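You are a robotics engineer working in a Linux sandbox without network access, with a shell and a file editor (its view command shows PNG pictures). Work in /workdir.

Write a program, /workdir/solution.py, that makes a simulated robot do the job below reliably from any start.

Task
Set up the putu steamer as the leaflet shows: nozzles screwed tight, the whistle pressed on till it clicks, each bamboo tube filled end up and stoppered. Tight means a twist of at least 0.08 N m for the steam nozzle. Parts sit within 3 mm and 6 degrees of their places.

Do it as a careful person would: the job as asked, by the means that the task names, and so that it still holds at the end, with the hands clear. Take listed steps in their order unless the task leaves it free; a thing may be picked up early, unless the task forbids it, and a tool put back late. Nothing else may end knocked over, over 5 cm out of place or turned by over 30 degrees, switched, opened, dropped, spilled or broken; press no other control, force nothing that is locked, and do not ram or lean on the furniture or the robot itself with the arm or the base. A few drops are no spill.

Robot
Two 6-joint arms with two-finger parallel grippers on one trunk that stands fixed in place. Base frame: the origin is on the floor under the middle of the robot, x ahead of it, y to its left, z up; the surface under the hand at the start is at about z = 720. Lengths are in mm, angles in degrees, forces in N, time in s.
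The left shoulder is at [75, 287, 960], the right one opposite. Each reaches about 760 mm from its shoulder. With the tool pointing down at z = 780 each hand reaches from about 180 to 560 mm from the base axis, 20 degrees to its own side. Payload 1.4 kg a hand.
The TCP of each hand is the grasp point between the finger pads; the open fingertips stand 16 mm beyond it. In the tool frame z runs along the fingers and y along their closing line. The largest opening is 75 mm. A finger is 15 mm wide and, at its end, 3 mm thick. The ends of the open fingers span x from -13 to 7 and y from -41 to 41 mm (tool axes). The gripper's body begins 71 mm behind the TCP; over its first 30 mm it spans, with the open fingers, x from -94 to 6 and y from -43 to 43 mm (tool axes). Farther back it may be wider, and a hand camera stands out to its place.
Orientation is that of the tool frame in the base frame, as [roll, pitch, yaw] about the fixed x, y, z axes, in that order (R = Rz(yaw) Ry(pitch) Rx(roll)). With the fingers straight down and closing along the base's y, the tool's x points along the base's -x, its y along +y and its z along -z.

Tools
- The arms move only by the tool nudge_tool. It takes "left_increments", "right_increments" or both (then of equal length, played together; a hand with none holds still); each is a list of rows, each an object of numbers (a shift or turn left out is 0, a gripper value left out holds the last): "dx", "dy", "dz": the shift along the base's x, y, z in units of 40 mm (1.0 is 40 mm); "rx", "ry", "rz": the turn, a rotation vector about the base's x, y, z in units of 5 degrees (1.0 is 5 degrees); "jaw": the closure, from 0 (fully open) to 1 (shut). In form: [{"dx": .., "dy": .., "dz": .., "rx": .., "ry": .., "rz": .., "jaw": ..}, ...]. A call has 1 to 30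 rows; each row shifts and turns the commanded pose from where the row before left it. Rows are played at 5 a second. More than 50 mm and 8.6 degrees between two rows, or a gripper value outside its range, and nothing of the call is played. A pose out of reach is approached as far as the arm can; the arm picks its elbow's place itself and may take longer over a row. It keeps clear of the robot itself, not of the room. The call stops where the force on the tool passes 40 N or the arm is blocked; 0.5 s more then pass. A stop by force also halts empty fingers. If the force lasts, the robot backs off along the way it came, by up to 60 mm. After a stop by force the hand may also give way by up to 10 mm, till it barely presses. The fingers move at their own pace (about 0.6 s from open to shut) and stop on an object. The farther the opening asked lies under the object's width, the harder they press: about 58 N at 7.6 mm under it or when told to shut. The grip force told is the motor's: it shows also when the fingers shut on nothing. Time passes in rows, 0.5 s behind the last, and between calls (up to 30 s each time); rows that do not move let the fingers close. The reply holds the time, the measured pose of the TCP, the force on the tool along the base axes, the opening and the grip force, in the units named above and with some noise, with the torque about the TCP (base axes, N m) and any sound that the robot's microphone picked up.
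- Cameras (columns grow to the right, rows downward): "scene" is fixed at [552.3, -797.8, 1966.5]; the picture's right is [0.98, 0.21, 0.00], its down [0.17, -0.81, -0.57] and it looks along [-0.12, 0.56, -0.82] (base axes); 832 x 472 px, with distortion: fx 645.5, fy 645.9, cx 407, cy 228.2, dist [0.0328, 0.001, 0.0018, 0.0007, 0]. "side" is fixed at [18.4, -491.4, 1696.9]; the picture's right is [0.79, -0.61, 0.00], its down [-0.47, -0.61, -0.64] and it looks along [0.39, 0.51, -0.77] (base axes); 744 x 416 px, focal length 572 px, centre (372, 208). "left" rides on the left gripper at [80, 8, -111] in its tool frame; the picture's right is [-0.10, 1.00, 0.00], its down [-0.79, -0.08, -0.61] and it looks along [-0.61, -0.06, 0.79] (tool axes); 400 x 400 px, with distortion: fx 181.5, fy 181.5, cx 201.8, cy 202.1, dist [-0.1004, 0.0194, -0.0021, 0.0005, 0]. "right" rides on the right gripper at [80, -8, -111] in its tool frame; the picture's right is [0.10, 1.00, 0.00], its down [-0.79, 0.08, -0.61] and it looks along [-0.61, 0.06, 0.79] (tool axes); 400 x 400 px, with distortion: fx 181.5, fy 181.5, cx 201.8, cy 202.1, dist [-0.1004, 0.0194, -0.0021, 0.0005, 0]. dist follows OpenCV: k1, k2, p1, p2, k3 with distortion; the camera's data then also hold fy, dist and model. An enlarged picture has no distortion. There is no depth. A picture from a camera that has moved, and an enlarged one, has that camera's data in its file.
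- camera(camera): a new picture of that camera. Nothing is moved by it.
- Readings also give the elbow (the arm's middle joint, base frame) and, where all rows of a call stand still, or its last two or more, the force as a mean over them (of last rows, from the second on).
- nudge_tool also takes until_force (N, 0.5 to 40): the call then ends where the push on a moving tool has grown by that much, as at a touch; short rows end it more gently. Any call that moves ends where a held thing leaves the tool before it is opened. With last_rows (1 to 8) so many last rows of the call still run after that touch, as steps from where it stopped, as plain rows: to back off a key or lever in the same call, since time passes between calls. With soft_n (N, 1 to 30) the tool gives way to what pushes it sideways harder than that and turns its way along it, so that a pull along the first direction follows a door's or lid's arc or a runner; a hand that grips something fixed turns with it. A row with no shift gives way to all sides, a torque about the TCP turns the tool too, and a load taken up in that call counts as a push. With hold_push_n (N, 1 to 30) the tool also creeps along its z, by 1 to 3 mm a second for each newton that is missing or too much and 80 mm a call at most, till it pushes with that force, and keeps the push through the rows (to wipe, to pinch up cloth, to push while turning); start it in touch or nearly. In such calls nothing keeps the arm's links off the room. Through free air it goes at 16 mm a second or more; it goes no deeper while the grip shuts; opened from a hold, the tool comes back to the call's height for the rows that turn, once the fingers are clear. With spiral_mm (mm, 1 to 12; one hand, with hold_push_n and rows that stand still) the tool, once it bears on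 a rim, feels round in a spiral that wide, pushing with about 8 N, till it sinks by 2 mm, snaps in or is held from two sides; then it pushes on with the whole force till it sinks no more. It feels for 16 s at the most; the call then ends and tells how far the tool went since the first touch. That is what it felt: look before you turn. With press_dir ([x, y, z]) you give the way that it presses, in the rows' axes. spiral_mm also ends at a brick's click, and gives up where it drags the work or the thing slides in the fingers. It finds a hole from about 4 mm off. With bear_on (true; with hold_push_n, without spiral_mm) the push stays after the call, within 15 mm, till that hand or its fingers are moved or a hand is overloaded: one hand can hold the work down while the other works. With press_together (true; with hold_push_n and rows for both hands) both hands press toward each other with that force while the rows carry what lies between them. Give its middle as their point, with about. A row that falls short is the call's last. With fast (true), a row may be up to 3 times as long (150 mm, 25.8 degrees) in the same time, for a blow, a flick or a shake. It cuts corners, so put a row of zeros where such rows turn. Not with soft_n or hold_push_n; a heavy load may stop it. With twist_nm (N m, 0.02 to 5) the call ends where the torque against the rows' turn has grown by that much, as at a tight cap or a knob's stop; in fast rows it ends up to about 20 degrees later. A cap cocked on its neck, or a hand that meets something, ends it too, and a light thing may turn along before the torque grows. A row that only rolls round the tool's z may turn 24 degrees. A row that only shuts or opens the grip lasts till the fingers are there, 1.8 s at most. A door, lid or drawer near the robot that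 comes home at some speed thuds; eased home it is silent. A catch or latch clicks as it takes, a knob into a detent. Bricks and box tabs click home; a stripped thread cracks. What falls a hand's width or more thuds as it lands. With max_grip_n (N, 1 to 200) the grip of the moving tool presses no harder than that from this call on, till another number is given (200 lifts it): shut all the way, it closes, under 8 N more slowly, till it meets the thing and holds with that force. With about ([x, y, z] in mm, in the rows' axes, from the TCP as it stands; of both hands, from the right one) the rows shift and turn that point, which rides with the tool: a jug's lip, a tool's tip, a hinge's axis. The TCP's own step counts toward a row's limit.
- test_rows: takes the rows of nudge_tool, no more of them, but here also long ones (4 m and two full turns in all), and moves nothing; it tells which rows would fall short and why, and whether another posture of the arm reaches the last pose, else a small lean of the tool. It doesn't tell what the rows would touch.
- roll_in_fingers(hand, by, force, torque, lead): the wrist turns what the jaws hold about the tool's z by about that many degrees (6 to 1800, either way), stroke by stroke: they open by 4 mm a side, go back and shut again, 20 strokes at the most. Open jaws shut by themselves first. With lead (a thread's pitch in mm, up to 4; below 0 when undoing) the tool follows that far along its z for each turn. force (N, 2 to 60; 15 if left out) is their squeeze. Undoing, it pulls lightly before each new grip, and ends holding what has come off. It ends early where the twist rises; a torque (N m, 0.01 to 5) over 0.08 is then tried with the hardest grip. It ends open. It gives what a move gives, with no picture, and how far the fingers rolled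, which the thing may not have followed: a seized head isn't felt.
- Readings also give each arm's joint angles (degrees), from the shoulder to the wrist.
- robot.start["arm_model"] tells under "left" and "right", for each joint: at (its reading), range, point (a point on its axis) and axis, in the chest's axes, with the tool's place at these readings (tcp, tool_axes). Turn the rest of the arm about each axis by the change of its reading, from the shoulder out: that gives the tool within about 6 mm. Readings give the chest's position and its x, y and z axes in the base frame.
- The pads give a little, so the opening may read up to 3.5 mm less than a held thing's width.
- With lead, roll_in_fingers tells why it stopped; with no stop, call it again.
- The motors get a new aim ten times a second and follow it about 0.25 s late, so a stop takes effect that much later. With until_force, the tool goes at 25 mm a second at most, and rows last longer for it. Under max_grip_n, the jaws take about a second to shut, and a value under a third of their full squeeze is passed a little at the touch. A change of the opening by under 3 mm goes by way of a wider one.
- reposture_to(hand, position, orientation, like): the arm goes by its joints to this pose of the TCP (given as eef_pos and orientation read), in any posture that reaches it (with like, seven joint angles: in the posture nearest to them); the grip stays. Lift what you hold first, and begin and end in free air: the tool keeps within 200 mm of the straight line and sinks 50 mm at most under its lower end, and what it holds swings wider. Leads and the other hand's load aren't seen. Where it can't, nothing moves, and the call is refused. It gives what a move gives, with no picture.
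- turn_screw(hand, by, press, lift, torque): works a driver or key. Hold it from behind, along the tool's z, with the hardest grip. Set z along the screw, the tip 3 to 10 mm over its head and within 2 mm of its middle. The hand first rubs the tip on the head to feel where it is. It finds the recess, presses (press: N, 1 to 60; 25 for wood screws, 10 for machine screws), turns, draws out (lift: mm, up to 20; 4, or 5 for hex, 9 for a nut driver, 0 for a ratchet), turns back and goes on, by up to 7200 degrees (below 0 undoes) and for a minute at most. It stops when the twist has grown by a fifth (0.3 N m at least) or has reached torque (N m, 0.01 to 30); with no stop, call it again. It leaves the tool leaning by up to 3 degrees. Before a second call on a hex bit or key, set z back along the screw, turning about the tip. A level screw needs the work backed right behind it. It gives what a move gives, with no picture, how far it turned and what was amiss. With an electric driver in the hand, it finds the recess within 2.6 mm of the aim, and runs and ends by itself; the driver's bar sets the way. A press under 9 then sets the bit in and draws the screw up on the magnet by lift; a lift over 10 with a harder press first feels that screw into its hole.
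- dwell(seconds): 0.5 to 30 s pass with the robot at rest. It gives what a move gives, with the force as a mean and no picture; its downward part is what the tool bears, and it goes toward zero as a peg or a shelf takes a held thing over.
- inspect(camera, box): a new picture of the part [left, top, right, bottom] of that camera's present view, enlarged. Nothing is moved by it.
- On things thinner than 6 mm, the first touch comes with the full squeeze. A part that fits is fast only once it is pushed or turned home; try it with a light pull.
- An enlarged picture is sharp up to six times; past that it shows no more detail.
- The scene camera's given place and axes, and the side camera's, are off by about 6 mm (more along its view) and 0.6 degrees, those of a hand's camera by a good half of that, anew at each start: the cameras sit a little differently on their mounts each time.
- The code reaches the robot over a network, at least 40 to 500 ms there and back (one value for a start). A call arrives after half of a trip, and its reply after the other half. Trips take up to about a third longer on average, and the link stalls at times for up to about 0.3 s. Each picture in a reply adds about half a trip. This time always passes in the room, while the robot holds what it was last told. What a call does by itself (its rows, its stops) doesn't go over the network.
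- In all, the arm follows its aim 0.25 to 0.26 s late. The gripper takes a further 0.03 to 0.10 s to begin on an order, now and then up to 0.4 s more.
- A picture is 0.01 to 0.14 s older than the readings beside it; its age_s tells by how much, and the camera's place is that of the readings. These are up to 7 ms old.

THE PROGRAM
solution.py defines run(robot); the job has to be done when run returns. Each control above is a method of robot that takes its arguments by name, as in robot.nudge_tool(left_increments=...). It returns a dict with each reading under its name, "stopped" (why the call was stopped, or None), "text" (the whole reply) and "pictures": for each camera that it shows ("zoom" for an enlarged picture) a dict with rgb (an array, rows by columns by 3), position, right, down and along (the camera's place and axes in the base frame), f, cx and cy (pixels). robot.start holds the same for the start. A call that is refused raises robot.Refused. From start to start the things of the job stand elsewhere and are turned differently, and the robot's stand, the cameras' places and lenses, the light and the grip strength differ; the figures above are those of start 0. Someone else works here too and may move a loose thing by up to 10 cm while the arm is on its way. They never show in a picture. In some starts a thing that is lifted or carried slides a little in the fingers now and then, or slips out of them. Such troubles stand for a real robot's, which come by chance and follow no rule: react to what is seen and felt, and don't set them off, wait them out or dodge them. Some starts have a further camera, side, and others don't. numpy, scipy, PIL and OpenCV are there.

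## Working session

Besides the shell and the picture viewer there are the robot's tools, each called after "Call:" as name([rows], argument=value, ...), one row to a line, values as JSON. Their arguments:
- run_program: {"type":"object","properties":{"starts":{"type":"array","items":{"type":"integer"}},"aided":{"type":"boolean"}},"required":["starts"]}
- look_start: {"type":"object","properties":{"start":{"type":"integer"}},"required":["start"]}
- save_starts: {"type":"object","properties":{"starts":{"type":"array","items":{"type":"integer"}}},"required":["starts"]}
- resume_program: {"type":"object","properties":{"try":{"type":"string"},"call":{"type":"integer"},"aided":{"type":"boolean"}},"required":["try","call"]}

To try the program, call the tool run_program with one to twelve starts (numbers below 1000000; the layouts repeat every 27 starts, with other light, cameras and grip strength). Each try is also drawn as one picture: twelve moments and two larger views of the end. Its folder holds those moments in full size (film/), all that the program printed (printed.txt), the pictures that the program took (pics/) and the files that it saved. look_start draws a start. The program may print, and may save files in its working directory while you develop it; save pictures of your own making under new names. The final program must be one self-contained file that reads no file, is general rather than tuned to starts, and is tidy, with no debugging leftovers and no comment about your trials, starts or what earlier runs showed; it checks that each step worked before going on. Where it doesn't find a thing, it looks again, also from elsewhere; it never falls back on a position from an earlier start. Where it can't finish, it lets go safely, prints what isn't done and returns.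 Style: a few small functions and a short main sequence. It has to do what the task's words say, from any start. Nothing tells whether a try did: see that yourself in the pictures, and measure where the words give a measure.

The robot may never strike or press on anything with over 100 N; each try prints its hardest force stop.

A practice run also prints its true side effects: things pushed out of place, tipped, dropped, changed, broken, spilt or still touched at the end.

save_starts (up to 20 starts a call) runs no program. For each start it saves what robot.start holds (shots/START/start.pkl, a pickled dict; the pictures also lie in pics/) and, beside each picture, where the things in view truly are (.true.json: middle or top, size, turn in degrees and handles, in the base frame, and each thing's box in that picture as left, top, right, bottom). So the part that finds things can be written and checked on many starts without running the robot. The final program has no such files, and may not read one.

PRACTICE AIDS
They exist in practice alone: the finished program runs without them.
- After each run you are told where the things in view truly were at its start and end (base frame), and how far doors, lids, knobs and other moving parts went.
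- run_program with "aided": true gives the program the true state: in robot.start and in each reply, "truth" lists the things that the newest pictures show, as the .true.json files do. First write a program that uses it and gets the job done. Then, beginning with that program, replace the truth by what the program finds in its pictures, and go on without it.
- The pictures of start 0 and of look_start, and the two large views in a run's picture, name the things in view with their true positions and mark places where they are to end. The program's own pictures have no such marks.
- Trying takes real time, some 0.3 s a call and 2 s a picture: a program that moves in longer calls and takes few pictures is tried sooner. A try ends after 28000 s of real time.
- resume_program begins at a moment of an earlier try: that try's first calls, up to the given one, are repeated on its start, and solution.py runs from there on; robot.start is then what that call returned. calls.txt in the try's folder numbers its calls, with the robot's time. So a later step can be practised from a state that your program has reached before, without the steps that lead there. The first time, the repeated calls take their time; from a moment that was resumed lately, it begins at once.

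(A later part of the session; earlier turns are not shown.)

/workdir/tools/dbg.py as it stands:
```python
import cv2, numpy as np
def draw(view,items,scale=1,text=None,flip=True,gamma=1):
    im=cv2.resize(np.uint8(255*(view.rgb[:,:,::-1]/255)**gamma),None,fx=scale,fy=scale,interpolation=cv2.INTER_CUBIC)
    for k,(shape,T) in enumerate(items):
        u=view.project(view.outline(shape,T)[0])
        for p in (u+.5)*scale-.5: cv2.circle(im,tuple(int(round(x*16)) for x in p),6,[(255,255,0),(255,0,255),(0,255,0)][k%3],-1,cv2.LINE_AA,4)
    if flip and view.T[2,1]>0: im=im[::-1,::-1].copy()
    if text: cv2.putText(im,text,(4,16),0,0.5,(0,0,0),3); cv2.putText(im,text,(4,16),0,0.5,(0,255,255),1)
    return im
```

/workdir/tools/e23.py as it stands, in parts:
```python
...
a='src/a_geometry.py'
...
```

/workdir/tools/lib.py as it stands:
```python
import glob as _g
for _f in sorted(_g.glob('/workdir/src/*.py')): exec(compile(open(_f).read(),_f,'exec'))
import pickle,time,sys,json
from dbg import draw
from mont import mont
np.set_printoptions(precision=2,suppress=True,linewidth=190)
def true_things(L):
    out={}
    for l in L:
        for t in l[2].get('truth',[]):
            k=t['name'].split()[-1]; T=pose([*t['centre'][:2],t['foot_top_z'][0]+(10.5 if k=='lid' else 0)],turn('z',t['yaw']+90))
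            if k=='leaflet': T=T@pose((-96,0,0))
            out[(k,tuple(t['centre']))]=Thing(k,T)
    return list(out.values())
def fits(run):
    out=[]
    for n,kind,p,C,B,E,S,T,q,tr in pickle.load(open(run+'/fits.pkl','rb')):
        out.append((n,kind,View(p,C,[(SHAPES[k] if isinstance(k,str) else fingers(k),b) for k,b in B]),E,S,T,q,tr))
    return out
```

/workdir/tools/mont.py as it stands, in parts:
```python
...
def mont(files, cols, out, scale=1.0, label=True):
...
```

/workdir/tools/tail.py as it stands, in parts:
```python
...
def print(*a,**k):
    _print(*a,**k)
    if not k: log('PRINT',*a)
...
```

Call:
run_program(starts=[20,21,22,23,24,25,26])

```text
start 20: the program ran to its end; ended at 1923 s after 1445 calls; force stops 0; side effects: none; picture: runs/023_start20/film.png
truly, at the start (base frame, mm): putu boiler middle [586.0, -13.0, 760.0], turned -89.0 degrees; boiler lid middle [555.0, 356.0, 750.0], turned -91.0 degrees; bamboo tube middle [330.0, -161.0, 752.0], turned 78.0 degrees; wooden stopper middle [485.0, -200.0, 740.0], turned 172.0 degrees; bamboo tube middle [577.0, -284.0, 756.0], turned -90.0 degrees; wooden stopper middle [497.0, -284.0, 740.0], turned -90.0 degrees; bamboo tube middle [577.0, -362.0, 756.0], turned -90.0 degrees; wooden stopper middle [678.0, -367.0, 736.0], turned 126.0 degrees; steam nozzle middle [657.0, 360.0, 733.0], turned -176.0 degrees; steam nozzle middle [380.0, -38.0, 733.0], turned 56.0 degrees; steam nozzle middle [482.0, 205.0, 737.0], turned 83.0 degrees; steam whistle middle [567.0, -498.0, 738.0], turned -25.0 degrees; red bamboo tray middle [543.0, -316.0, 726.0], turned -90.0 degrees; red putu tray middle [554.0, 311.0, 726.0], turned -91.0 degrees
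truly, at the end (base frame, mm): putu boiler middle [586.0, -12.0, 760.0], turned -88.0 degrees; boiler lid middle [585.0, -12.0, 818.0], turned -88.0 degrees; bamboo tube middle [560.0, -81.0, 835.0], turned -137.0 degrees; wooden stopper middle [556.0, 60.0, 875.0], turned -157.0 degrees; bamboo tube middle [556.0, 59.0, 835.0], turned -51.0 degrees; wooden stopper middle [559.0, -11.0, 875.0], turned -58.0 degrees; bamboo tube middle [559.0, -12.0, 835.0], turned -49.0 degrees; wooden stopper middle [561.0, -80.0, 875.0], turned 157.0 degrees; steam nozzle middle [555.0, 58.0, 816.0], turned 155.0 degrees; steam nozzle middle [557.0, -12.0, 816.0], turned 49.0 degrees; steam nozzle middle [559.0, -82.0, 816.0], turned 58.0 degrees; steam whistle middle [624.0, -96.0, 821.0], turned 12.0 degrees; red bamboo tray middle [543.0, -316.0, 726.0], turned -90.0 degrees; red putu tray middle [554.0, 311.0, 726.0], turned -91.0 degrees
Trying again: the nozzle does not sit in its place.
Trying again: the right arm was stopped: stopped in row 11 (right hand): the held thing left the tool; the commanded pose is now the measured one.
The steamer is set up.

start 21: the program ran to its end; ended at 2335 s after 1347 calls; force stops 0; side effects: none; picture: runs/023_start21/film.png
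truly, at the start (base frame, mm): putu boiler middle [568.0, -12.0, 760.0], turned -88.0 degrees; boiler lid middle [491.0, 381.0, 750.0], turned -82.0 degrees; bamboo tube middle [609.0, -188.0, 756.0], turned 63.0 degrees; wooden stopper middle [501.0, -177.0, 740.0], turned 170.0 degrees; bamboo tube middle [577.0, -284.0, 756.0], turned -90.0 degrees; wooden stopper middle [497.0, -284.0, 740.0], turned -90.0 degrees; bamboo tube middle [394.0, -374.0, 752.0], turned -12.0 degrees; wooden stopper middle [512.0, -385.0, 740.0], turned 179.0 degrees; steam nozzle middle [670.0, 302.0, 733.0], turned -12.0 degrees; steam nozzle middle [391.0, 75.0, 733.0], turned 32.0 degrees; steam nozzle middle [452.0, 191.0, 737.0], turned 109.0 degrees; steam whistle middle [675.0, -559.0, 738.0], turned -179.0 degrees; red putu tray middle [497.0, 336.0, 726.0], turned -82.0 degrees
truly, at the end (base frame, mm): putu boiler middle [595.0, 3.0, 760.0], turned -77.0 degrees; boiler lid middle [607.0, 0.0, 826.0], turned -72.0 degrees; bamboo tube middle [609.0, -188.0, 756.0], turned 63.0 degrees; wooden stopper middle [501.0, -177.0, 740.0], turned 170.0 degrees; bamboo tube middle [577.0, -284.0, 756.0], turned -90.0 degrees; wooden stopper middle [497.0, -284.0, 740.0], turned -90.0 degrees; bamboo tube middle [394.0, -374.0, 752.0], turned -12.0 degrees; wooden stopper middle [512.0, -385.0, 740.0], turned 179.0 degrees; steam nozzle middle [561.0, 57.0, 810.0], turned -16.0 degrees; steam nozzle middle [581.0, -9.0, 819.0], turned 60.0 degrees; steam nozzle middle [602.0, -75.0, 827.0], turned 96.0 degrees; steam whistle middle [665.0, -70.0, 847.0], turned -137.0 degrees; red putu tray middle [497.0, 336.0, 726.0], turned -82.0 degrees; red bamboo tray middle [543.0,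 -316.0, 726.0], turned -90.0 degrees
Trying again: the nozzle is not where it was.
Trying again: the whistle does not sit in its place.
Trying again: the lid is not where it was.
Trying again: the lid is not where it was.
Trying again: the lid is not where it was.
Trying again: the whistle does not sit in its place.
Trying again: the lid is not where it was.
Trying again: the lid is not where it was.
Stopping: a whistle could not be put on.
Not put on: whistle, tube, tube, tube, stopper, stopper, stopper

start 22: the program ran to its end; ended at 159 s after 91 calls; force stops 0; side effects: none; picture: runs/023_start22/film.png
truly, at the start (base frame, mm): putu boiler middle [382.0, -10.0, 760.0], turned 163.0 degrees; boiler lid middle [544.0, 357.0, 750.0], turned -90.0 degrees; bamboo tube middle [336.0, -158.0, 752.0], turned -116.0 degrees; wooden stopper middle [512.0, -181.0, 740.0], turned -95.0 degrees; bamboo tube middle [580.0, -305.0, 756.0], turned -40.0 degrees; wooden stopper middle [497.0, -284.0, 740.0], turned -90.0 degrees; bamboo tube middle [554.0, -388.0, 756.0], turned 111.0 degrees; wooden stopper middle [613.0, -440.0, 740.0], turned -157.0 degrees; steam nozzle middle [518.0, 159.0, 737.0], turned -135.0 degrees; steam nozzle middle [416.0, 175.0, 733.0], turned -144.0 degrees; steam nozzle middle [681.0, 271.0, 733.0], turned 68.0 degrees; steam whistle middle [371.0, -540.0, 738.0], turned -74.0 degrees; red putu tray middle [544.0, 312.0, 726.0], turned -90.0 degrees; red bamboo tray middle [543.0, -316.0, 726.0], turned -90.0 degrees
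truly, at the end (base frame, mm): putu boiler middle [382.0, -10.0, 760.0], turned 163.0 degrees; boiler lid middle [544.0, 357.0, 750.0], turned -90.0 degrees; bamboo tube middle [336.0, -158.0, 752.0], turned -116.0 degrees; wooden stopper middle [512.0, -181.0, 740.0], turned -95.0 degrees; bamboo tube middle [580.0, -305.0, 756.0], turned -40.0 degrees; wooden stopper middle [497.0, -284.0, 740.0], turned -90.0 degrees; bamboo tube middle [554.0, -388.0, 756.0], turned 111.0 degrees; wooden stopper middle [613.0, -440.0, 740.0], turned -157.0 degrees; steam nozzle middle [518.0, 159.0, 737.0], turned -135.0 degrees; steam nozzle middle [416.0, 175.0, 733.0], turned -144.0 degrees; steam nozzle middle [681.0, 271.0, 733.0], turned 68.0 degrees; steam whistle middle [371.0, -540.0, 738.0], turned -74.0 degrees; red putu tray middle [544.0, 312.0, 726.0], turned -90.0 degrees; red bamboo tray middle [543.0, -316.0, 726.0], turned -90.0 degrees
Stopping: the boiler is not to be seen.
Not put on: lid, nozzle, nozzle, nozzle, whistle, tube, tube, tube, stopper, stopper, stopper

start 23: the program ran to its end; ended at 148 s after 94 calls; force stops 0; side effects: none; picture: runs/023_start23/film.png
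truly, at the start (base frame, mm): putu boiler middle [419.0, 95.0, 760.0], turned 178.0 degrees; boiler lid middle [543.0, 449.0, 750.0], turned -90.0 degrees; bamboo tube middle [340.0, -121.0, 752.0], turned 147.0 degrees; wooden stopper middle [400.0, -12.0, 736.0], turned -92.0 degrees; bamboo tube middle [577.0, -184.0, 756.0], turned -90.0 degrees; wooden stopper middle [497.0, -184.0, 740.0], turned -90.0 degrees; bamboo tube middle [482.0, -325.0, 756.0], turned 106.0 degrees; wooden stopper middle [497.0, -262.0, 740.0], turned -90.0 degrees; steam nozzle middle [590.0, 275.0, 737.0], turned 138.0 degrees; steam nozzle middle [536.0, 256.0, 737.0], turned 30.0 degrees; steam nozzle middle [382.0, 251.0, 733.0], turned -122.0 degrees; steam whistle middle [556.0, -352.0, 742.0], turned 40.0 degrees; red bamboo tray middle [543.0, -216.0, 726.0], turned -90.0 degrees
truly, at the end (base frame, mm): putu boiler middle [419.0, 95.0, 760.0], turned 178.0 degrees; boiler lid middle [543.0, 449.0, 750.0], turned -90.0 degrees; bamboo tube middle [340.0, -121.0, 752.0], turned 147.0 degrees; wooden stopper middle [400.0, -12.0, 736.0], turned -92.0 degrees; bamboo tube middle [577.0, -184.0, 756.0], turned -90.0 degrees; wooden stopper middle [497.0, -184.0, 740.0], turned -90.0 degrees; bamboo tube middle [482.0, -325.0, 756.0], turned 106.0 degrees; wooden stopper middle [497.0, -262.0, 740.0], turned -90.0 degrees; steam nozzle middle [590.0, 275.0, 737.0], turned 138.0 degrees; steam nozzle middle [536.0, 256.0, 737.0], turned 30.0 degrees; steam nozzle middle [382.0, 251.0, 733.0], turned -122.0 degrees; steam whistle middle [556.0, -352.0, 742.0], turned 40.0 degrees; red putu tray middle [543.0, 404.0, 726.0], turned -90.0 degrees; red bamboo tray middle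 [543.0, -216.0, 726.0], turned -90.0 degrees
Stopping: the boiler is not to be seen.
Not put on: lid, nozzle, nozzle, nozzle, whistle, tube, tube, tube, stopper, stopper, stopper

start 24: the program ran to its end; ended at 1396 s after 988 calls; force stops 0; side effects: none; picture: runs/023_start24/film.png
truly, at the start (base frame, mm): putu boiler middle [516.0, 44.0, 760.0], turned -90.0 degrees; boiler lid middle [493.0, 399.0, 750.0], turned -90.0 degrees; bamboo tube middle [318.0, -130.0, 752.0], turned 116.0 degrees; wooden stopper middle [447.0, -156.0, 740.0], turned -90.0 degrees; bamboo tube middle [527.0, -234.0, 756.0], turned -90.0 degrees; wooden stopper middle [466.0, -237.0, 740.0], turned -64.0 degrees; bamboo tube middle [527.0, -312.0, 756.0], turned -90.0 degrees; wooden stopper middle [510.0, -390.0, 740.0], turned -161.0 degrees; steam nozzle middle [280.0, 247.0, 733.0], turned -72.0 degrees; steam nozzle middle [617.0, 369.0, 733.0], turned -143.0 degrees; steam nozzle middle [411.0, 137.0, 733.0], turned 81.0 degrees; steam whistle middle [688.0, -264.0, 738.0], turned -103.0 degrees; red putu tray middle [493.0, 354.0, 726.0], turned -90.0 degrees; red bamboo tray middle [493.0, -266.0, 726.0], turned -90.0 degrees; steamer leaflet middle [705.0, -4.0, 853.0], turned -89.0 degrees
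truly, at the end (base frame, mm): putu boiler middle [518.0, 44.0, 760.0], turned -89.0 degrees; boiler lid middle [519.0, 45.0, 818.0], turned -89.0 degrees; bamboo tube middle [491.0, 116.0, 835.0], turned 86.0 degrees; wooden stopper middle [491.0, 116.0, 875.0], turned -59.0 degrees; bamboo tube middle [493.0, 45.0, 835.0], turned -58.0 degrees; wooden stopper middle [492.0, 45.0, 875.0], turned -34.0 degrees; bamboo tube middle [493.0, -24.0, 835.0], turned -59.0 degrees; wooden stopper middle [493.0, -25.0, 875.0], turned -120.0 degrees; steam nozzle middle [490.0, 115.0, 816.0], turned 12.0 degrees; steam nozzle middle [491.0, 45.0, 816.0], turned -179.0 degrees; steam nozzle middle [492.0, -25.0, 816.0], turned 63.0 degrees; steam whistle middle [557.0, -40.0, 821.0], turned -126.0 degrees; red putu tray middle [493.0, 354.0, 726.0], turned -90.0 degrees; red bamboo tray middle [493.0, -266.0, 726.0], turned -90.0 degrees
The steamer is set up.

start 25: the program ran to its end; ended at 853 s after 565 calls; force stops 0; side effects: none; picture: runs/023_start25/film.png
truly, at the start (base frame, mm): putu boiler middle [566.0, -6.0, 760.0], turned -90.0 degrees; boiler lid middle [551.0, 348.0, 750.0], turned -89.0 degrees; bamboo tube middle [406.0, -178.0, 752.0], turned 143.0 degrees; wooden stopper middle [497.0, -206.0, 740.0], turned -90.0 degrees; bamboo tube middle [577.0, -284.0, 756.0], turned -90.0 degrees; wooden stopper middle [497.0, -284.0, 740.0], turned -90.0 degrees; bamboo tube middle [570.0, -383.0, 756.0], turned -45.0 degrees; wooden stopper middle [497.0, -362.0, 740.0], turned -90.0 degrees; steam nozzle middle [414.0, 144.0, 733.0], turned 130.0 degrees; steam nozzle middle [755.0, 232.0, 733.0], turned 145.0 degrees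; steam nozzle middle [455.0, 11.0, 733.0], turned -155.0 degrees; steam whistle middle [371.0, -303.0, 738.0], turned -129.0 degrees; red putu tray middle [552.0, 303.0, 726.0], turned -89.0 degrees; red bamboo tray middle [543.0, -316.0, 726.0], turned -90.0 degrees
truly, at the end (base frame, mm): putu boiler middle [566.0, -6.0, 760.0], turned -90.0 degrees; boiler lid middle [566.0, -6.0, 818.0], turned -90.0 degrees; bamboo tube middle [406.0, -178.0, 752.0], turned 143.0 degrees; wooden stopper middle [497.0, -206.0, 740.0], turned -90.0 degrees; bamboo tube middle [577.0, -284.0, 756.0], turned -90.0 degrees; wooden stopper middle [497.0, -284.0, 740.0], turned -90.0 degrees; bamboo tube middle [570.0, -383.0, 756.0], turned -45.0 degrees; wooden stopper middle [497.0, -362.0, 740.0], turned -90.0 degrees; steam nozzle middle [538.0, 64.0, 816.0], turned 130.0 degrees; steam nozzle middle [755.0, 232.0, 733.0], turned 145.0 degrees; steam nozzle middle [538.0, -6.0, 816.0], turned -147.0 degrees; steam whistle middle [371.0, -303.0, 738.0], turned -129.0 degrees; red bamboo tray middle [543.0, -316.0, 726.0], turned -90.0 degrees; red putu tray middle [552.0, 303.0, 726.0], turned -89.0 degrees
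The nozzle seems out of reach; looking closer.
The nozzle seems out of reach; looking closer.
The nozzle seems out of reach; looking closer.
The nozzle seems out of reach; looking closer.
The nozzle seems out of reach; looking closer.
The nozzle seems out of reach; looking closer.
The nozzle seems out of reach; looking closer.
Stopping: a nozzle could not be put on.
Not put on: nozzle, whistle, tube, tube, tube, stopper, stopper, stopper

start 26: the program ran to its end; ended at 1894 s after 967 calls; force stops 0; side effects: none; picture: runs/023_start26/film.png
truly, at the start (base frame, mm): putu boiler middle [571.0, 50.0, 760.0], turned -92.0 degrees; boiler lid middle [539.0, 439.0, 750.0], turned -83.0 degrees; bamboo tube middle [571.0, -121.0, 756.0], turned -121.0 degrees; wooden stopper middle [492.0, -119.0, 740.0], turned 10.0 degrees; bamboo tube middle [584.0, -196.0, 756.0], turned 94.0 degrees; wooden stopper middle [497.0, -234.0, 740.0], turned -90.0 degrees; bamboo tube middle [547.0, -393.0, 756.0], turned 141.0 degrees; wooden stopper middle [487.0, -325.0, 740.0], turned 135.0 degrees; steam nozzle middle [403.0, 104.0, 733.0], turned -107.0 degrees; steam nozzle middle [405.0, 164.0, 733.0], turned 66.0 degrees; steam nozzle middle [382.0, -10.0, 733.0], turned 144.0 degrees; steam whistle middle [312.0, -215.0, 738.0], turned 3.0 degrees; red bamboo tray middle [543.0, -266.0, 726.0], turned -90.0 degrees; red putu tray middle [545.0, 395.0, 726.0], turned -83.0 degrees
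truly, at the end (base frame, mm): putu boiler middle [572.0, 51.0, 760.0], turned -92.0 degrees; boiler lid middle [572.0, 51.0, 818.0], turned -91.0 degrees; bamboo tube middle [547.0, 122.0, 835.0], turned -81.0 degrees; wooden stopper middle [547.0, 122.0, 875.0], turned 28.0 degrees; bamboo tube middle [545.0, 53.0, 835.0], turned 124.0 degrees; wooden stopper middle [545.0, 53.0, 875.0], turned -63.0 degrees; bamboo tube middle [544.0, -17.0, 835.0], turned -179.0 degrees; wooden stopper middle [545.0, -17.0, 875.0], turned 172.0 degrees; steam nozzle middle [546.0, 122.0, 816.0], turned -97.0 degrees; steam nozzle middle [544.0, 52.0, 816.0], turned 64.0 degrees; steam nozzle middle [542.0, -18.0, 816.0], turned 115.0 degrees; steam whistle middle [606.0, -36.0, 821.0], turned -51.0 degrees; red putu tray middle [545.0, 395.0, 726.0], turned -83.0 degrees; red bamboo tray middle [543.0, -266.0, 726.0], turned -90.0 degrees
The steamer is set up.
```

View /workdir/runs/023_start21/film.png

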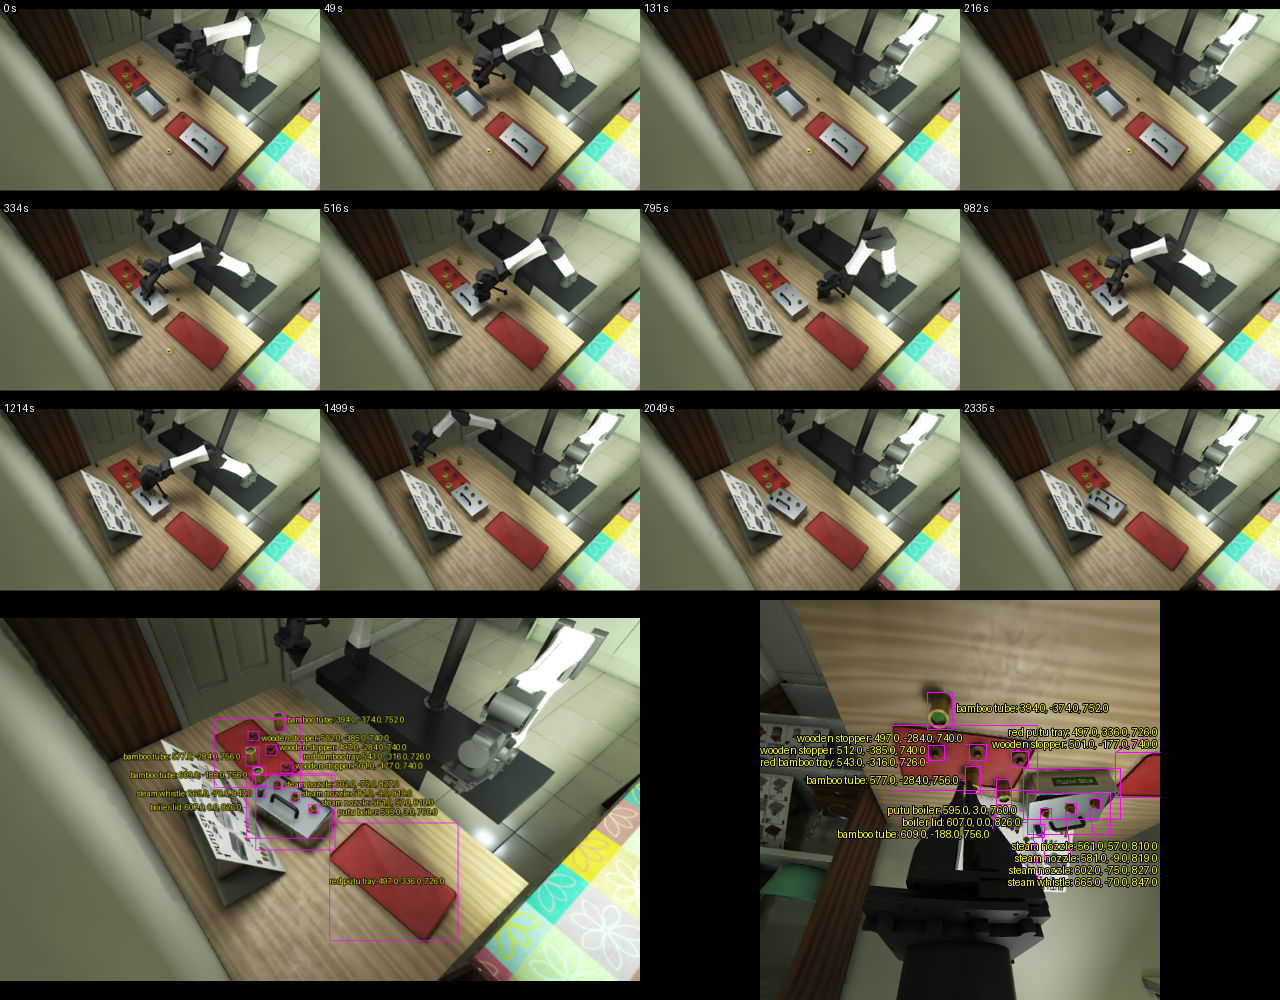

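View /workdir/runs/023_start22/film.png

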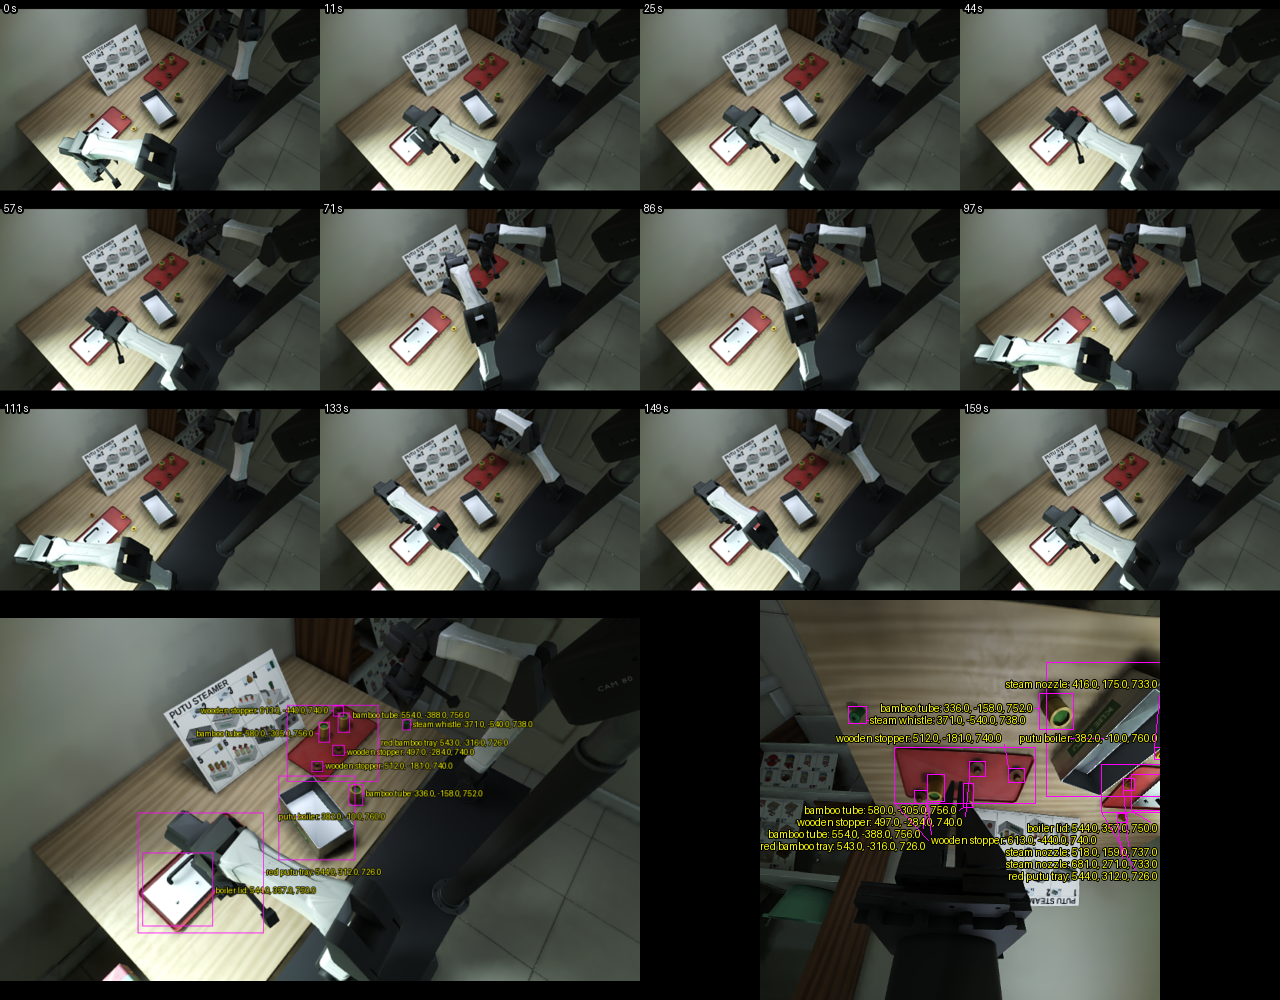

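```bash
cd /workdir; ls shots; ls runs/023_start21 runs/023_start21/film; ls runs/023_start21/pics | wc -l; head -5 runs/023_start21/calls.txt | cut -c1-300; cat tools/t14.py tools/layouts.py
```

```text
0
1
10
11
12
13
2
3
4
5
6
7
8
9
runs/023_start21:
calls.txt
film
film.png
pics
printed.txt
solution.py

runs/023_start21/film:
00_0s.png
01_49s.png
02_131s.png
03_216s.png
04_334s.png
05_516s.png
06_795s.png
07_982s.png
08_1214s.png
09_1499s.png
10_2049s.png
11_2335s.png
1592
1 3.4 s nudge_tool
2 5.4 s nudge_tool
3 7.3 s nudge_tool
4 7.7 s inspect
5 11.1 s nudge_tool
from lib import *
L=pickle.load(open('/workdir/v/layouts.pkl','rb'))
class R: start=pickle.load(open('/workdir/shots/1/start.pkl','rb'))
def setup(n):
    b=Bench(R); b.things+=true_things([(0,0,{'truth':L[n]})])
    bo=[t for t in b.things if t.kind=='boiler'][0]; b.landmark=bo; b.steamer=[bo]
    b.things.append(Thing('leaflet',pose(bo.T[:3,3]+(130,-25,0))))
    if sum(t.kind=='tray' and t.T[1,3]>0 for t in b.things)==0:
        lid=b.loose('lid')[0]; T=lid.T@pose((0,-45,0)); T[2,3]=720; b.things.append(Thing('tray',T))
    return b,bo
def go(b,kind,host,place,out):
    for _ in range(3):
        target=host.T@pose(place); leg=plan(b,kind,target); out.append(f"{kind[:2]}{leg.arm.name[0]}{180-tilt(leg.grip):.0f}:{leg.merit:.2f}"+(f"@{leg.source[0,3]:.0f},{leg.source[1,3]:.0f}" if leg.merit<.45 else ''))
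        leg.part.T=leg.target
        if norm(offset(leg.target,target)[:3])<1: b.attach(leg.part); return leg.part
        out[-1]+='(stop)'
if __name__=='__main__':
  for n in map(int,sys.argv[1:]):
    b,bo=setup(n); out=[]; t0=time.time()
    try:
        lid=go(b,'lid',bo,LID_SEAT,out)
        for s in STUDS: go(b,'nozzle',lid,s,out)
        go(b,'whistle',lid,PIPE,out)
        for t in [go(b,'tube',lid,s,out) for s in STUDS]: go(b,'stopper',t,STOPPER_SEAT,out)
    except Setback as e: out.append('!!'+str(e)+str([(t.kind[:2],*t.T[:2,3].round().astype(int).tolist()) for t in b.loose()]))
    print(n,f'{time.time()-t0:.0f}s',*out,flush=True)
import json,glob,pickle
out={}
for s in range(14):
    d={}
    for f in glob.glob(f'/workdir/shots/{s}/pics/*.true.json'):
        for t in json.load(open(f))['things']: d[(t['name'],tuple(t['centre']))]=t
    out[s]=list(d.values())
    print(s,' '.join(f"{t['name'].split()[-1][:3]}({t['centre'][0]:.0f},{t['centre'][1]:.0f})" for t in sorted(d.values(),key=lambda t:t['name'].split()[-1]) if 'tray' not in t['name']))
pickle.dump(out,open('/workdir/v/layouts.pkl','wb'))
```

Call:
save_starts(starts=[14,15,16,17,18,19,20,21,22,23,24,25,26])

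```text
shots/14: start.pkl, pics/000_scene.true.json, pics/000_right.true.json, pics/000_left.true.json, pics/000_side.true.json
shots/15: start.pkl, pics/000_scene.true.json, pics/000_right.true.json, pics/000_left.true.json, pics/000_side.true.json
shots/16: start.pkl, pics/000_scene.true.json, pics/000_right.true.json, pics/000_left.true.json, pics/000_side.true.json
shots/17: start.pkl, pics/000_scene.true.json, pics/000_right.true.json, pics/000_left.true.json, pics/000_side.true.json
shots/18: start.pkl, pics/000_scene.true.json, pics/000_right.true.json, pics/000_left.true.json, pics/000_side.true.json
shots/19: start.pkl, pics/000_scene.true.json, pics/000_right.true.json, pics/000_left.true.json, pics/000_side.true.json
shots/20: start.pkl, pics/000_scene.true.json, pics/000_right.true.json, pics/000_left.true.json, pics/000_side.true.json
shots/21: start.pkl, pics/000_scene.true.json, pics/000_right.true.json, pics/000_left.true.json, pics/000_side.true.json
shots/22: start.pkl, pics/000_scene.true.json, pics/000_right.true.json, pics/000_left.true.json, pics/000_side.true.json
shots/23: start.pkl, pics/000_scene.true.json, pics/000_right.true.json, pics/000_left.true.json, pics/000_side.true.json
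shots/24: start.pkl, pics/000_scene.true.json, pics/000_right.true.json, pics/000_left.true.json, pics/000_side.true.json
shots/25: start.pkl, pics/000_scene.true.json, pics/000_right.true.json, pics/000_left.true.json, pics/000_side.true.json
shots/26: start.pkl, pics/000_scene.true.json, pics/000_right.true.json, pics/000_left.true.json, pics/000_side.true.json
```

Call:
look_start(start=22)

```text
clock: 0.0
left_eef_pos: [287.6, 424.6, 955.3]
left_orientation: [179.6, -0.3, -179.8]
left_contact_force: [-0.3, -0.4, -0.8]
left_wrist_torque: [0.01, 0.02, 0.01]
left_width: 75.0
left_gripper_force: 0.1
left_joint angles: [-24.4, 6.2, 0.0, 103.7, 70.2, 90.5, -24.2]
left_elbow: [104.1, 320.1, 1222.0]
right_eef_pos: [283.3, -572.5, 956.3]
right_orientation: [-179.5, 0.0, 179.7]
right_contact_force: [0.0, 0.2, 0.3]
right_wrist_torque: [-0.02, -0.02, -0.01]
right_width: 75.0
right_gripper_force: 0.0
right_joint angles: [-45.4, 24.2, 0.0, 80.6, 74.9, 90.4, -45.1]
right_elbow: [150.1, -390.9, 1200.9]
chest position: [0.2, -0.0, 960.0]
chest axes: [[1.0, 0.0, 0.0], [0.0, 1.0, 0.0], [0.0, 0.0, 1.0]]
pictures: runs/025_start22/pics/000_scene.png, runs/025_start22/pics/000_right.png, runs/025_start22/pics/000_left.png, runs/025_start22/pics/000_side.png
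```

```bash
cd /workdir; sed -i 's/range(14)/range(27)/' tools/layouts.py; python3 tools/layouts.py | tail -13; python3 - <<'E'
import pickle
L=pickle.load(open('/workdir/v/layouts.pkl','rb'))
for n in range(27):
    print(n,[(t['name'].split()[-1][:4],[round(c) for c in t['centre'][:2]],t['yaw']) for t in L[n] if t['name'].split()[-1] in('boiler','lid','leaflet')],len(L[n]))
print([t for t in L[22] if 'boiler' in t['name']])
E
cat tools/lib.py; cat tools/show.py; cat tools/mont.py
```

```text
14 boi(511,249) lid(470,620) noz(340,324) noz(346,146) noz(346,245) sto(447,44) sto(447,-34) sto(572,-290) tub(527,44) tub(507,-62) tub(525,-154) whi(409,-248)
15 boi(516,54) lid(503,426) noz(630,309) noz(364,314) noz(389,-21) sto(454,-125) sto(450,-233) sto(432,-295) tub(536,-160) tub(532,-229) tub(487,-380) whi(475,-508)
16 boi(529,1) lid(497,364) noz(366,-138) noz(412,112) noz(368,-36) sto(447,-206) sto(447,-284) sto(441,-342) tub(520,-216) tub(527,-284) tub(527,-362) whi(493,-498)
17 boi(519,96) lid(485,454) noz(613,349) noz(274,363) noz(403,101) sto(430,-128) sto(435,-187) sto(433,-265) tub(517,-111) tub(515,-189) tub(436,-331) whi(549,-317)
18 boi(572,188) lea(769,135) lid(511,547) noz(657,514) noz(432,117) noz(435,266) sto(497,-6) sto(497,-84) sto(519,-194) tub(577,-6) tub(577,-84) tub(357,-148) whi(366,-266)
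19 boi(528,-8) lea(739,51) lid(502,353) noz(337,292) noz(371,-86) noz(406,55) sto(453,-175) sto(437,-259) sto(706,-251) tub(333,-187) tub(270,-242) tub(536,-396) whi(521,-471)
20 boi(586,-13) lid(555,356) noz(657,360) noz(380,-38) noz(482,205) sto(485,-200) sto(497,-284) sto(678,-367) tub(330,-161) tub(577,-284) tub(577,-362) whi(567,-498)
21 boi(568,-12) lid(491,381) noz(670,302) noz(391,75) noz(452,191) sto(501,-177) sto(497,-284) sto(512,-385) tub(609,-188) tub(577,-284) tub(394,-374) whi(675,-559)
22 boi(382,-10) lid(544,357) noz(518,159) noz(416,175) noz(681,271) sto(512,-181) sto(497,-284) sto(613,-440) tub(336,-158) tub(580,-305) tub(554,-388) whi(371,-540)
23 boi(419,95) lid(543,449) noz(590,275) noz(536,256) noz(382,251) sto(400,-12) sto(497,-184) sto(497,-262) tub(340,-121) tub(577,-184) tub(482,-325) whi(556,-352)
24 boi(516,44) lea(705,-4) lid(493,399) noz(280,247) noz(617,369) noz(411,137) sto(447,-156) sto(466,-237) sto(510,-390) tub(318,-130) tub(527,-234) tub(527,-312) whi(688,-264)
25 boi(566,-6) lid(551,348) noz(414,144) noz(755,232) noz(455,11) sto(497,-206) sto(497,-284) sto(497,-362) tub(406,-178) tub(577,-284) tub(570,-383) whi(371,-303)
26 boi(571,50) lid(539,439) noz(403,104) noz(405,164) noz(382,-10) sto(492,-119) sto(497,-234) sto(487,-325) tub(571,-121) tub(584,-196) tub(547,-393) whi(312,-215)
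0 [('boil', [517, 102], -87.0), ('lid', [505, 453], -91.0)] 13
1 [('boil', [521, -2], -88.0), ('lid', [508, 357], -88.0)] 14
2 [('boil', [521, -8], -89.0), ('lid', [399, 381], -75.0)] 14
3 [('boil', [564, 101], -94.0), ('lid', [494, 470], -102.0)] 14
4 [('boil', [523, -59], -97.0), ('lid', [499, 216], -99.0)] 14
5 [('boil', [614, -3], -95.0), ('lid', [608, 357], -88.0)] 12
6 [('boil', [530, 97], -88.0), ('lid', [444, 461], -81.0)] 14
7 [('boil', [563, -10], -85.0), ('lid', [513, 351], -87.0)] 13
8 [('boil', [527, -7], -83.0), ('lid', [493, 349], -90.0)] 14
9 [('boil', [515, 148], -90.0), ('lid', [508, 547], -91.0)] 13
10 [('boil', [527, 143], -89.0), ('lid', [493, 499], -90.0)] 13
11 [('boil', [574, -2], -96.0), ('lid', [558, 349], -90.0)] 13
12 [('boil', [529, -59], -94.0), ('lid', [498, 294], -93.0)] 14
13 [('boil', [581, 0], -88.0), ('lid', [543, 349], -90.0)] 14
14 [('boil', [511, 249], -83.0), ('lid', [470, 620], -91.0)] 13
15 [('boil', [516, 54], -88.0), ('lid', [503, 426], -90.0)] 13
16 [('boil', [529, 1], -85.0), ('lid', [497, 364], -89.0)] 14
17 [('boil', [519, 96], -91.0), ('lid', [485, 454], -90.0)] 14
18 [('boil', [572, 188], -85.0), ('lid', [511, 547], -83.0), ('leaf', [769, 135], -91.0)] 14
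19 [('boil', [528, -8], -96.0), ('lid', [502, 353], -91.0), ('leaf', [739, 51], -94.0)] 15
20 [('boil', [586, -13], -89.0), ('lid', [555, 356], -91.0)] 14
21 [('boil', [568, -12], -88.0), ('lid', [491, 381], -82.0)] 13
22 [('boil', [382, -10], 163.0), ('lid', [544, 357], -90.0)] 14
23 [('boil', [419, 95], 178.0), ('lid', [543, 449], -90.0)] 13
24 [('boil', [516, 44], -90.0), ('lid', [493, 399], -90.0), ('leaf', [705, -4], -89.0)] 15
25 [('boil', [566, -6], -90.0), ('lid', [551, 348], -89.0)] 14
26 [('boil', [571, 50], -92.0), ('lid', [539, 439], -83.0)] 14
[{'name': 'putu boiler', 'centre': [382.0, -10.0, 760.0], 'size': [220.0, 130.0, 80.0], 'yaw': 163.0, 'tilt': 0, 'foot_top_z': [720.0, 800.0], 'box': [-5, 141, 73, 246]}, {'name': 'boiler lid', 'centre': [544.0, 357.0, 750.0], 'size': [226.0, 136.0, 51.0], 'yaw': -90.0, 'tilt': 0, 'foot_top_z': [724.0, 775.0], 'handles': [[574.0, 357.0, 767.0]], 'box': [164, 203, 235, 249]}]
import glob as _g
for _f in sorted(_g.glob('/workdir/src/*.py')): exec(compile(open(_f).read(),_f,'exec'))
import pickle,time,sys,json
from dbg import draw
from mont import mont
np.set_printoptions(precision=2,suppress=True,linewidth=190)
def true_things(L):
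    out={}
    for l in L:
        for t in l[2].get('truth',[]):
            k=t['name'].split()[-1]; T=pose([*t['centre'][:2],t['foot_top_z'][0]+(10.5 if k=='lid' else 0)],turn('z',t['yaw']+90))
            if k=='leaflet': T=T@pose((-96,0,0))
            out[(k,tuple(t['centre']))]=Thing(k,T)
    return list(out.values())
def fits(run):
    out=[]
    for n,kind,p,C,B,E,S,T,q,tr in pickle.load(open(run+'/fits.pkl','rb')):
        out.append((n,kind,View(p,C,[(SHAPES[k] if isinstance(k,str) else fingers(k),b) for k,b in B]),E,S,T,q,tr))
    return out
import sys,glob,os
from mont import mont
if os.path.exists('v/a.png'): os.remove('v/a.png')
out=[]
for a in sys.argv[1:]:
    if not a.isdigit(): fs=sorted(glob.glob(glob.glob(f'runs/{a}')[0]+'/fit/*.jpg'))
    else: out.append(min(fs,key=lambda f:abs(int(os.path.basename(f)[:4])-int(a))))
mont(out,4,'v/a.png',0.9,label=False)
import sys, cv2, numpy as np
def mont(files, cols, out, scale=1.0, label=True):
    ims=[cv2.imread(f) if isinstance(f,str) else f for f in files]
    ims=[cv2.resize(i,None,fx=scale,fy=scale,interpolation=cv2.INTER_AREA if scale<1 else cv2.INTER_CUBIC) for i in ims]
    h=max(i.shape[0] for i in ims); w=max(i.shape[1] for i in ims)
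    rows=(len(ims)+cols-1)//cols
    M=np.zeros((rows*h,cols*w,3),np.uint8)
    for k,i in enumerate(ims):
        M[k//cols*h:k//cols*h+i.shape[0],k%cols*w:k%cols*w+i.shape[1]]=i
        if label and isinstance(files[k],str):
            cv2.putText(M,'/'.join(files[k].split('/')[-3::2]),(k%cols*w+3,k//cols*h+12),0,0.4,(0,255,255),1)
    cv2.imwrite(out,M)
if __name__=='__main__':
    mont(sys.argv[4:],int(sys.argv[2]),sys.argv[1],float(sys.argv[3]))
```

View /workdir/runs/025_start22/pics/000_scene.png

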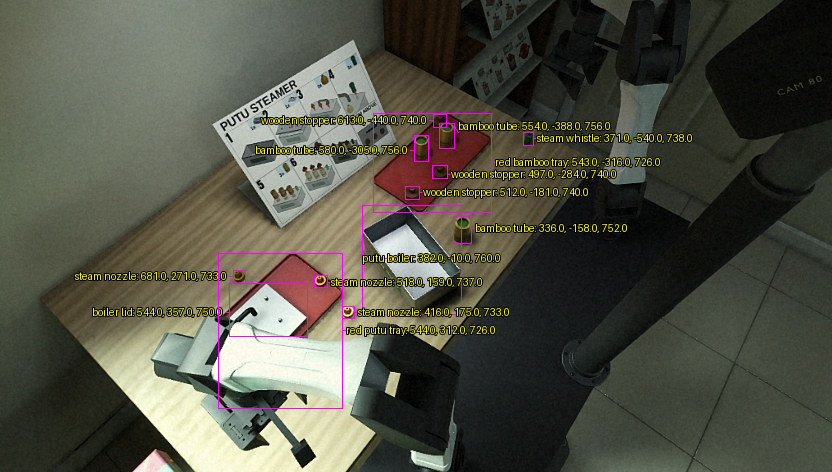

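```bash
cd /workdir; ls runs/023_start23/pics | head -20; python3 - <<'E'
import sys; sys.path.insert(0,'tools')
from mont import mont
import glob
mont([f'shots/{s}/pics/000_{c}.png' for s in(23,) for c in('scene','side','left','right')],2,'v/a.png',0.8)
E
```

```text
000_left.json
000_left.png
000_right.json
000_right.png
000_scene.json
000_scene.png
000_side.json
000_side.png
005_zoom.json
005_zoom.png
010_zoom.json
010_zoom.png
014_zoom.json
014_zoom.png
015_zoom.json
015_zoom.png
017_zoom.json
017_zoom.png
018_zoom.json
018_zoom.png
```

View /workdir/v/a.png

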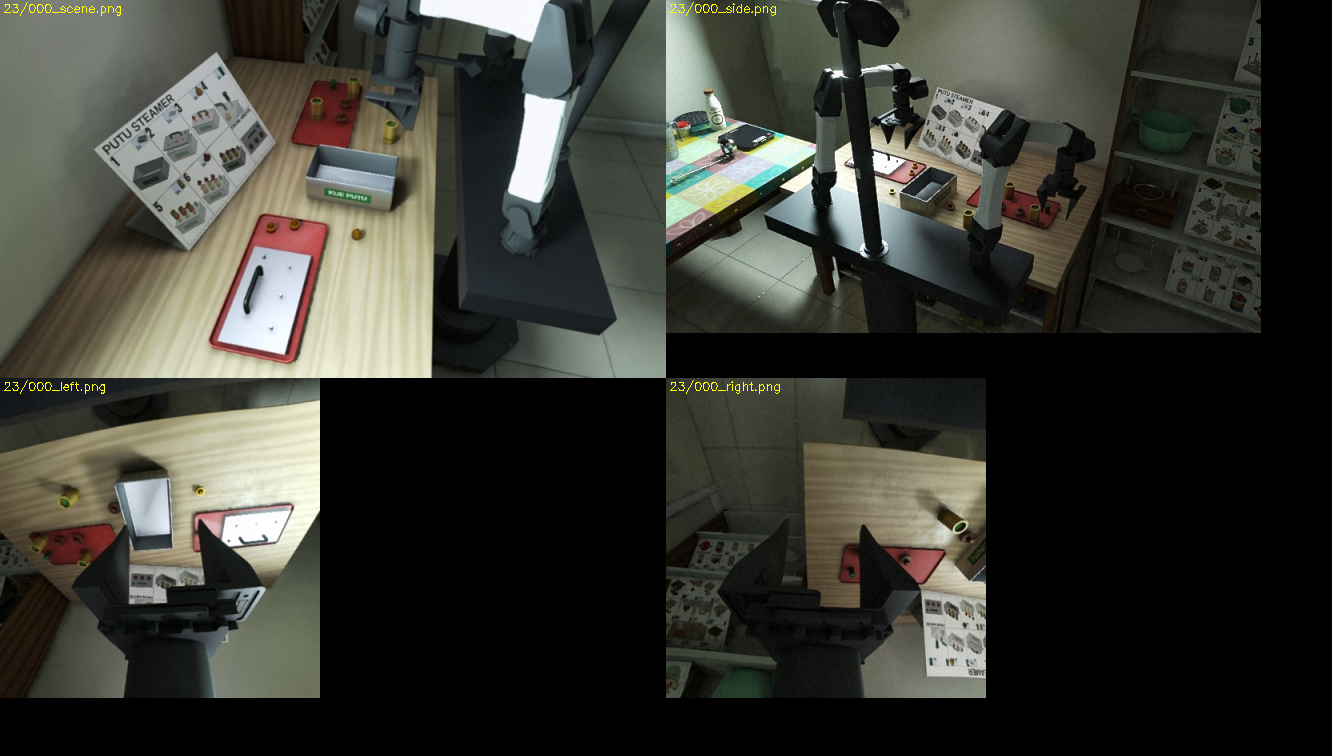

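```bash
cd /workdir; python3 - <<'E'
import sys,json,cv2,numpy as np; sys.path.insert(0,'tools')
from mont import mont
out=[]
for s,c in((22,'scene'),(22,'side'),(22,'left'),(21,'scene'),(23,'scene'),(23,'right'),(23,'side'),(22,'right')):
    im=cv2.imread(f'shots/{s}/pics/000_{c}.png')
    t=[t for t in json.load(open(f'shots/{s}/pics/000_{c}.true.json'))['things'] if t['name']=='putu boiler']
    if not t: continue
    l,u,r,b=t[0]['box']; x,y=(l+r)//2,(u+b)//2
    im=cv2.copyMakeBorder(im,70,70,70,70,0)[y:y+140,x:x+140]
    im=np.uint8(255*(im/255.)**.6); im=cv2.resize(im,(300,300),interpolation=cv2.INTER_CUBIC); cv2.putText(im,f'{s} {c}',(3,14),0,.5,(0,255,255)); out.append(im)
mont(out,4,'v/a.png')
E
ls v dev | head -60
```

```text
dev:
__pycache__
base0.py
src_before_clean
vis0.py

v:
a.png
b.png
err.pkl
layouts.pkl
o1
o2
```

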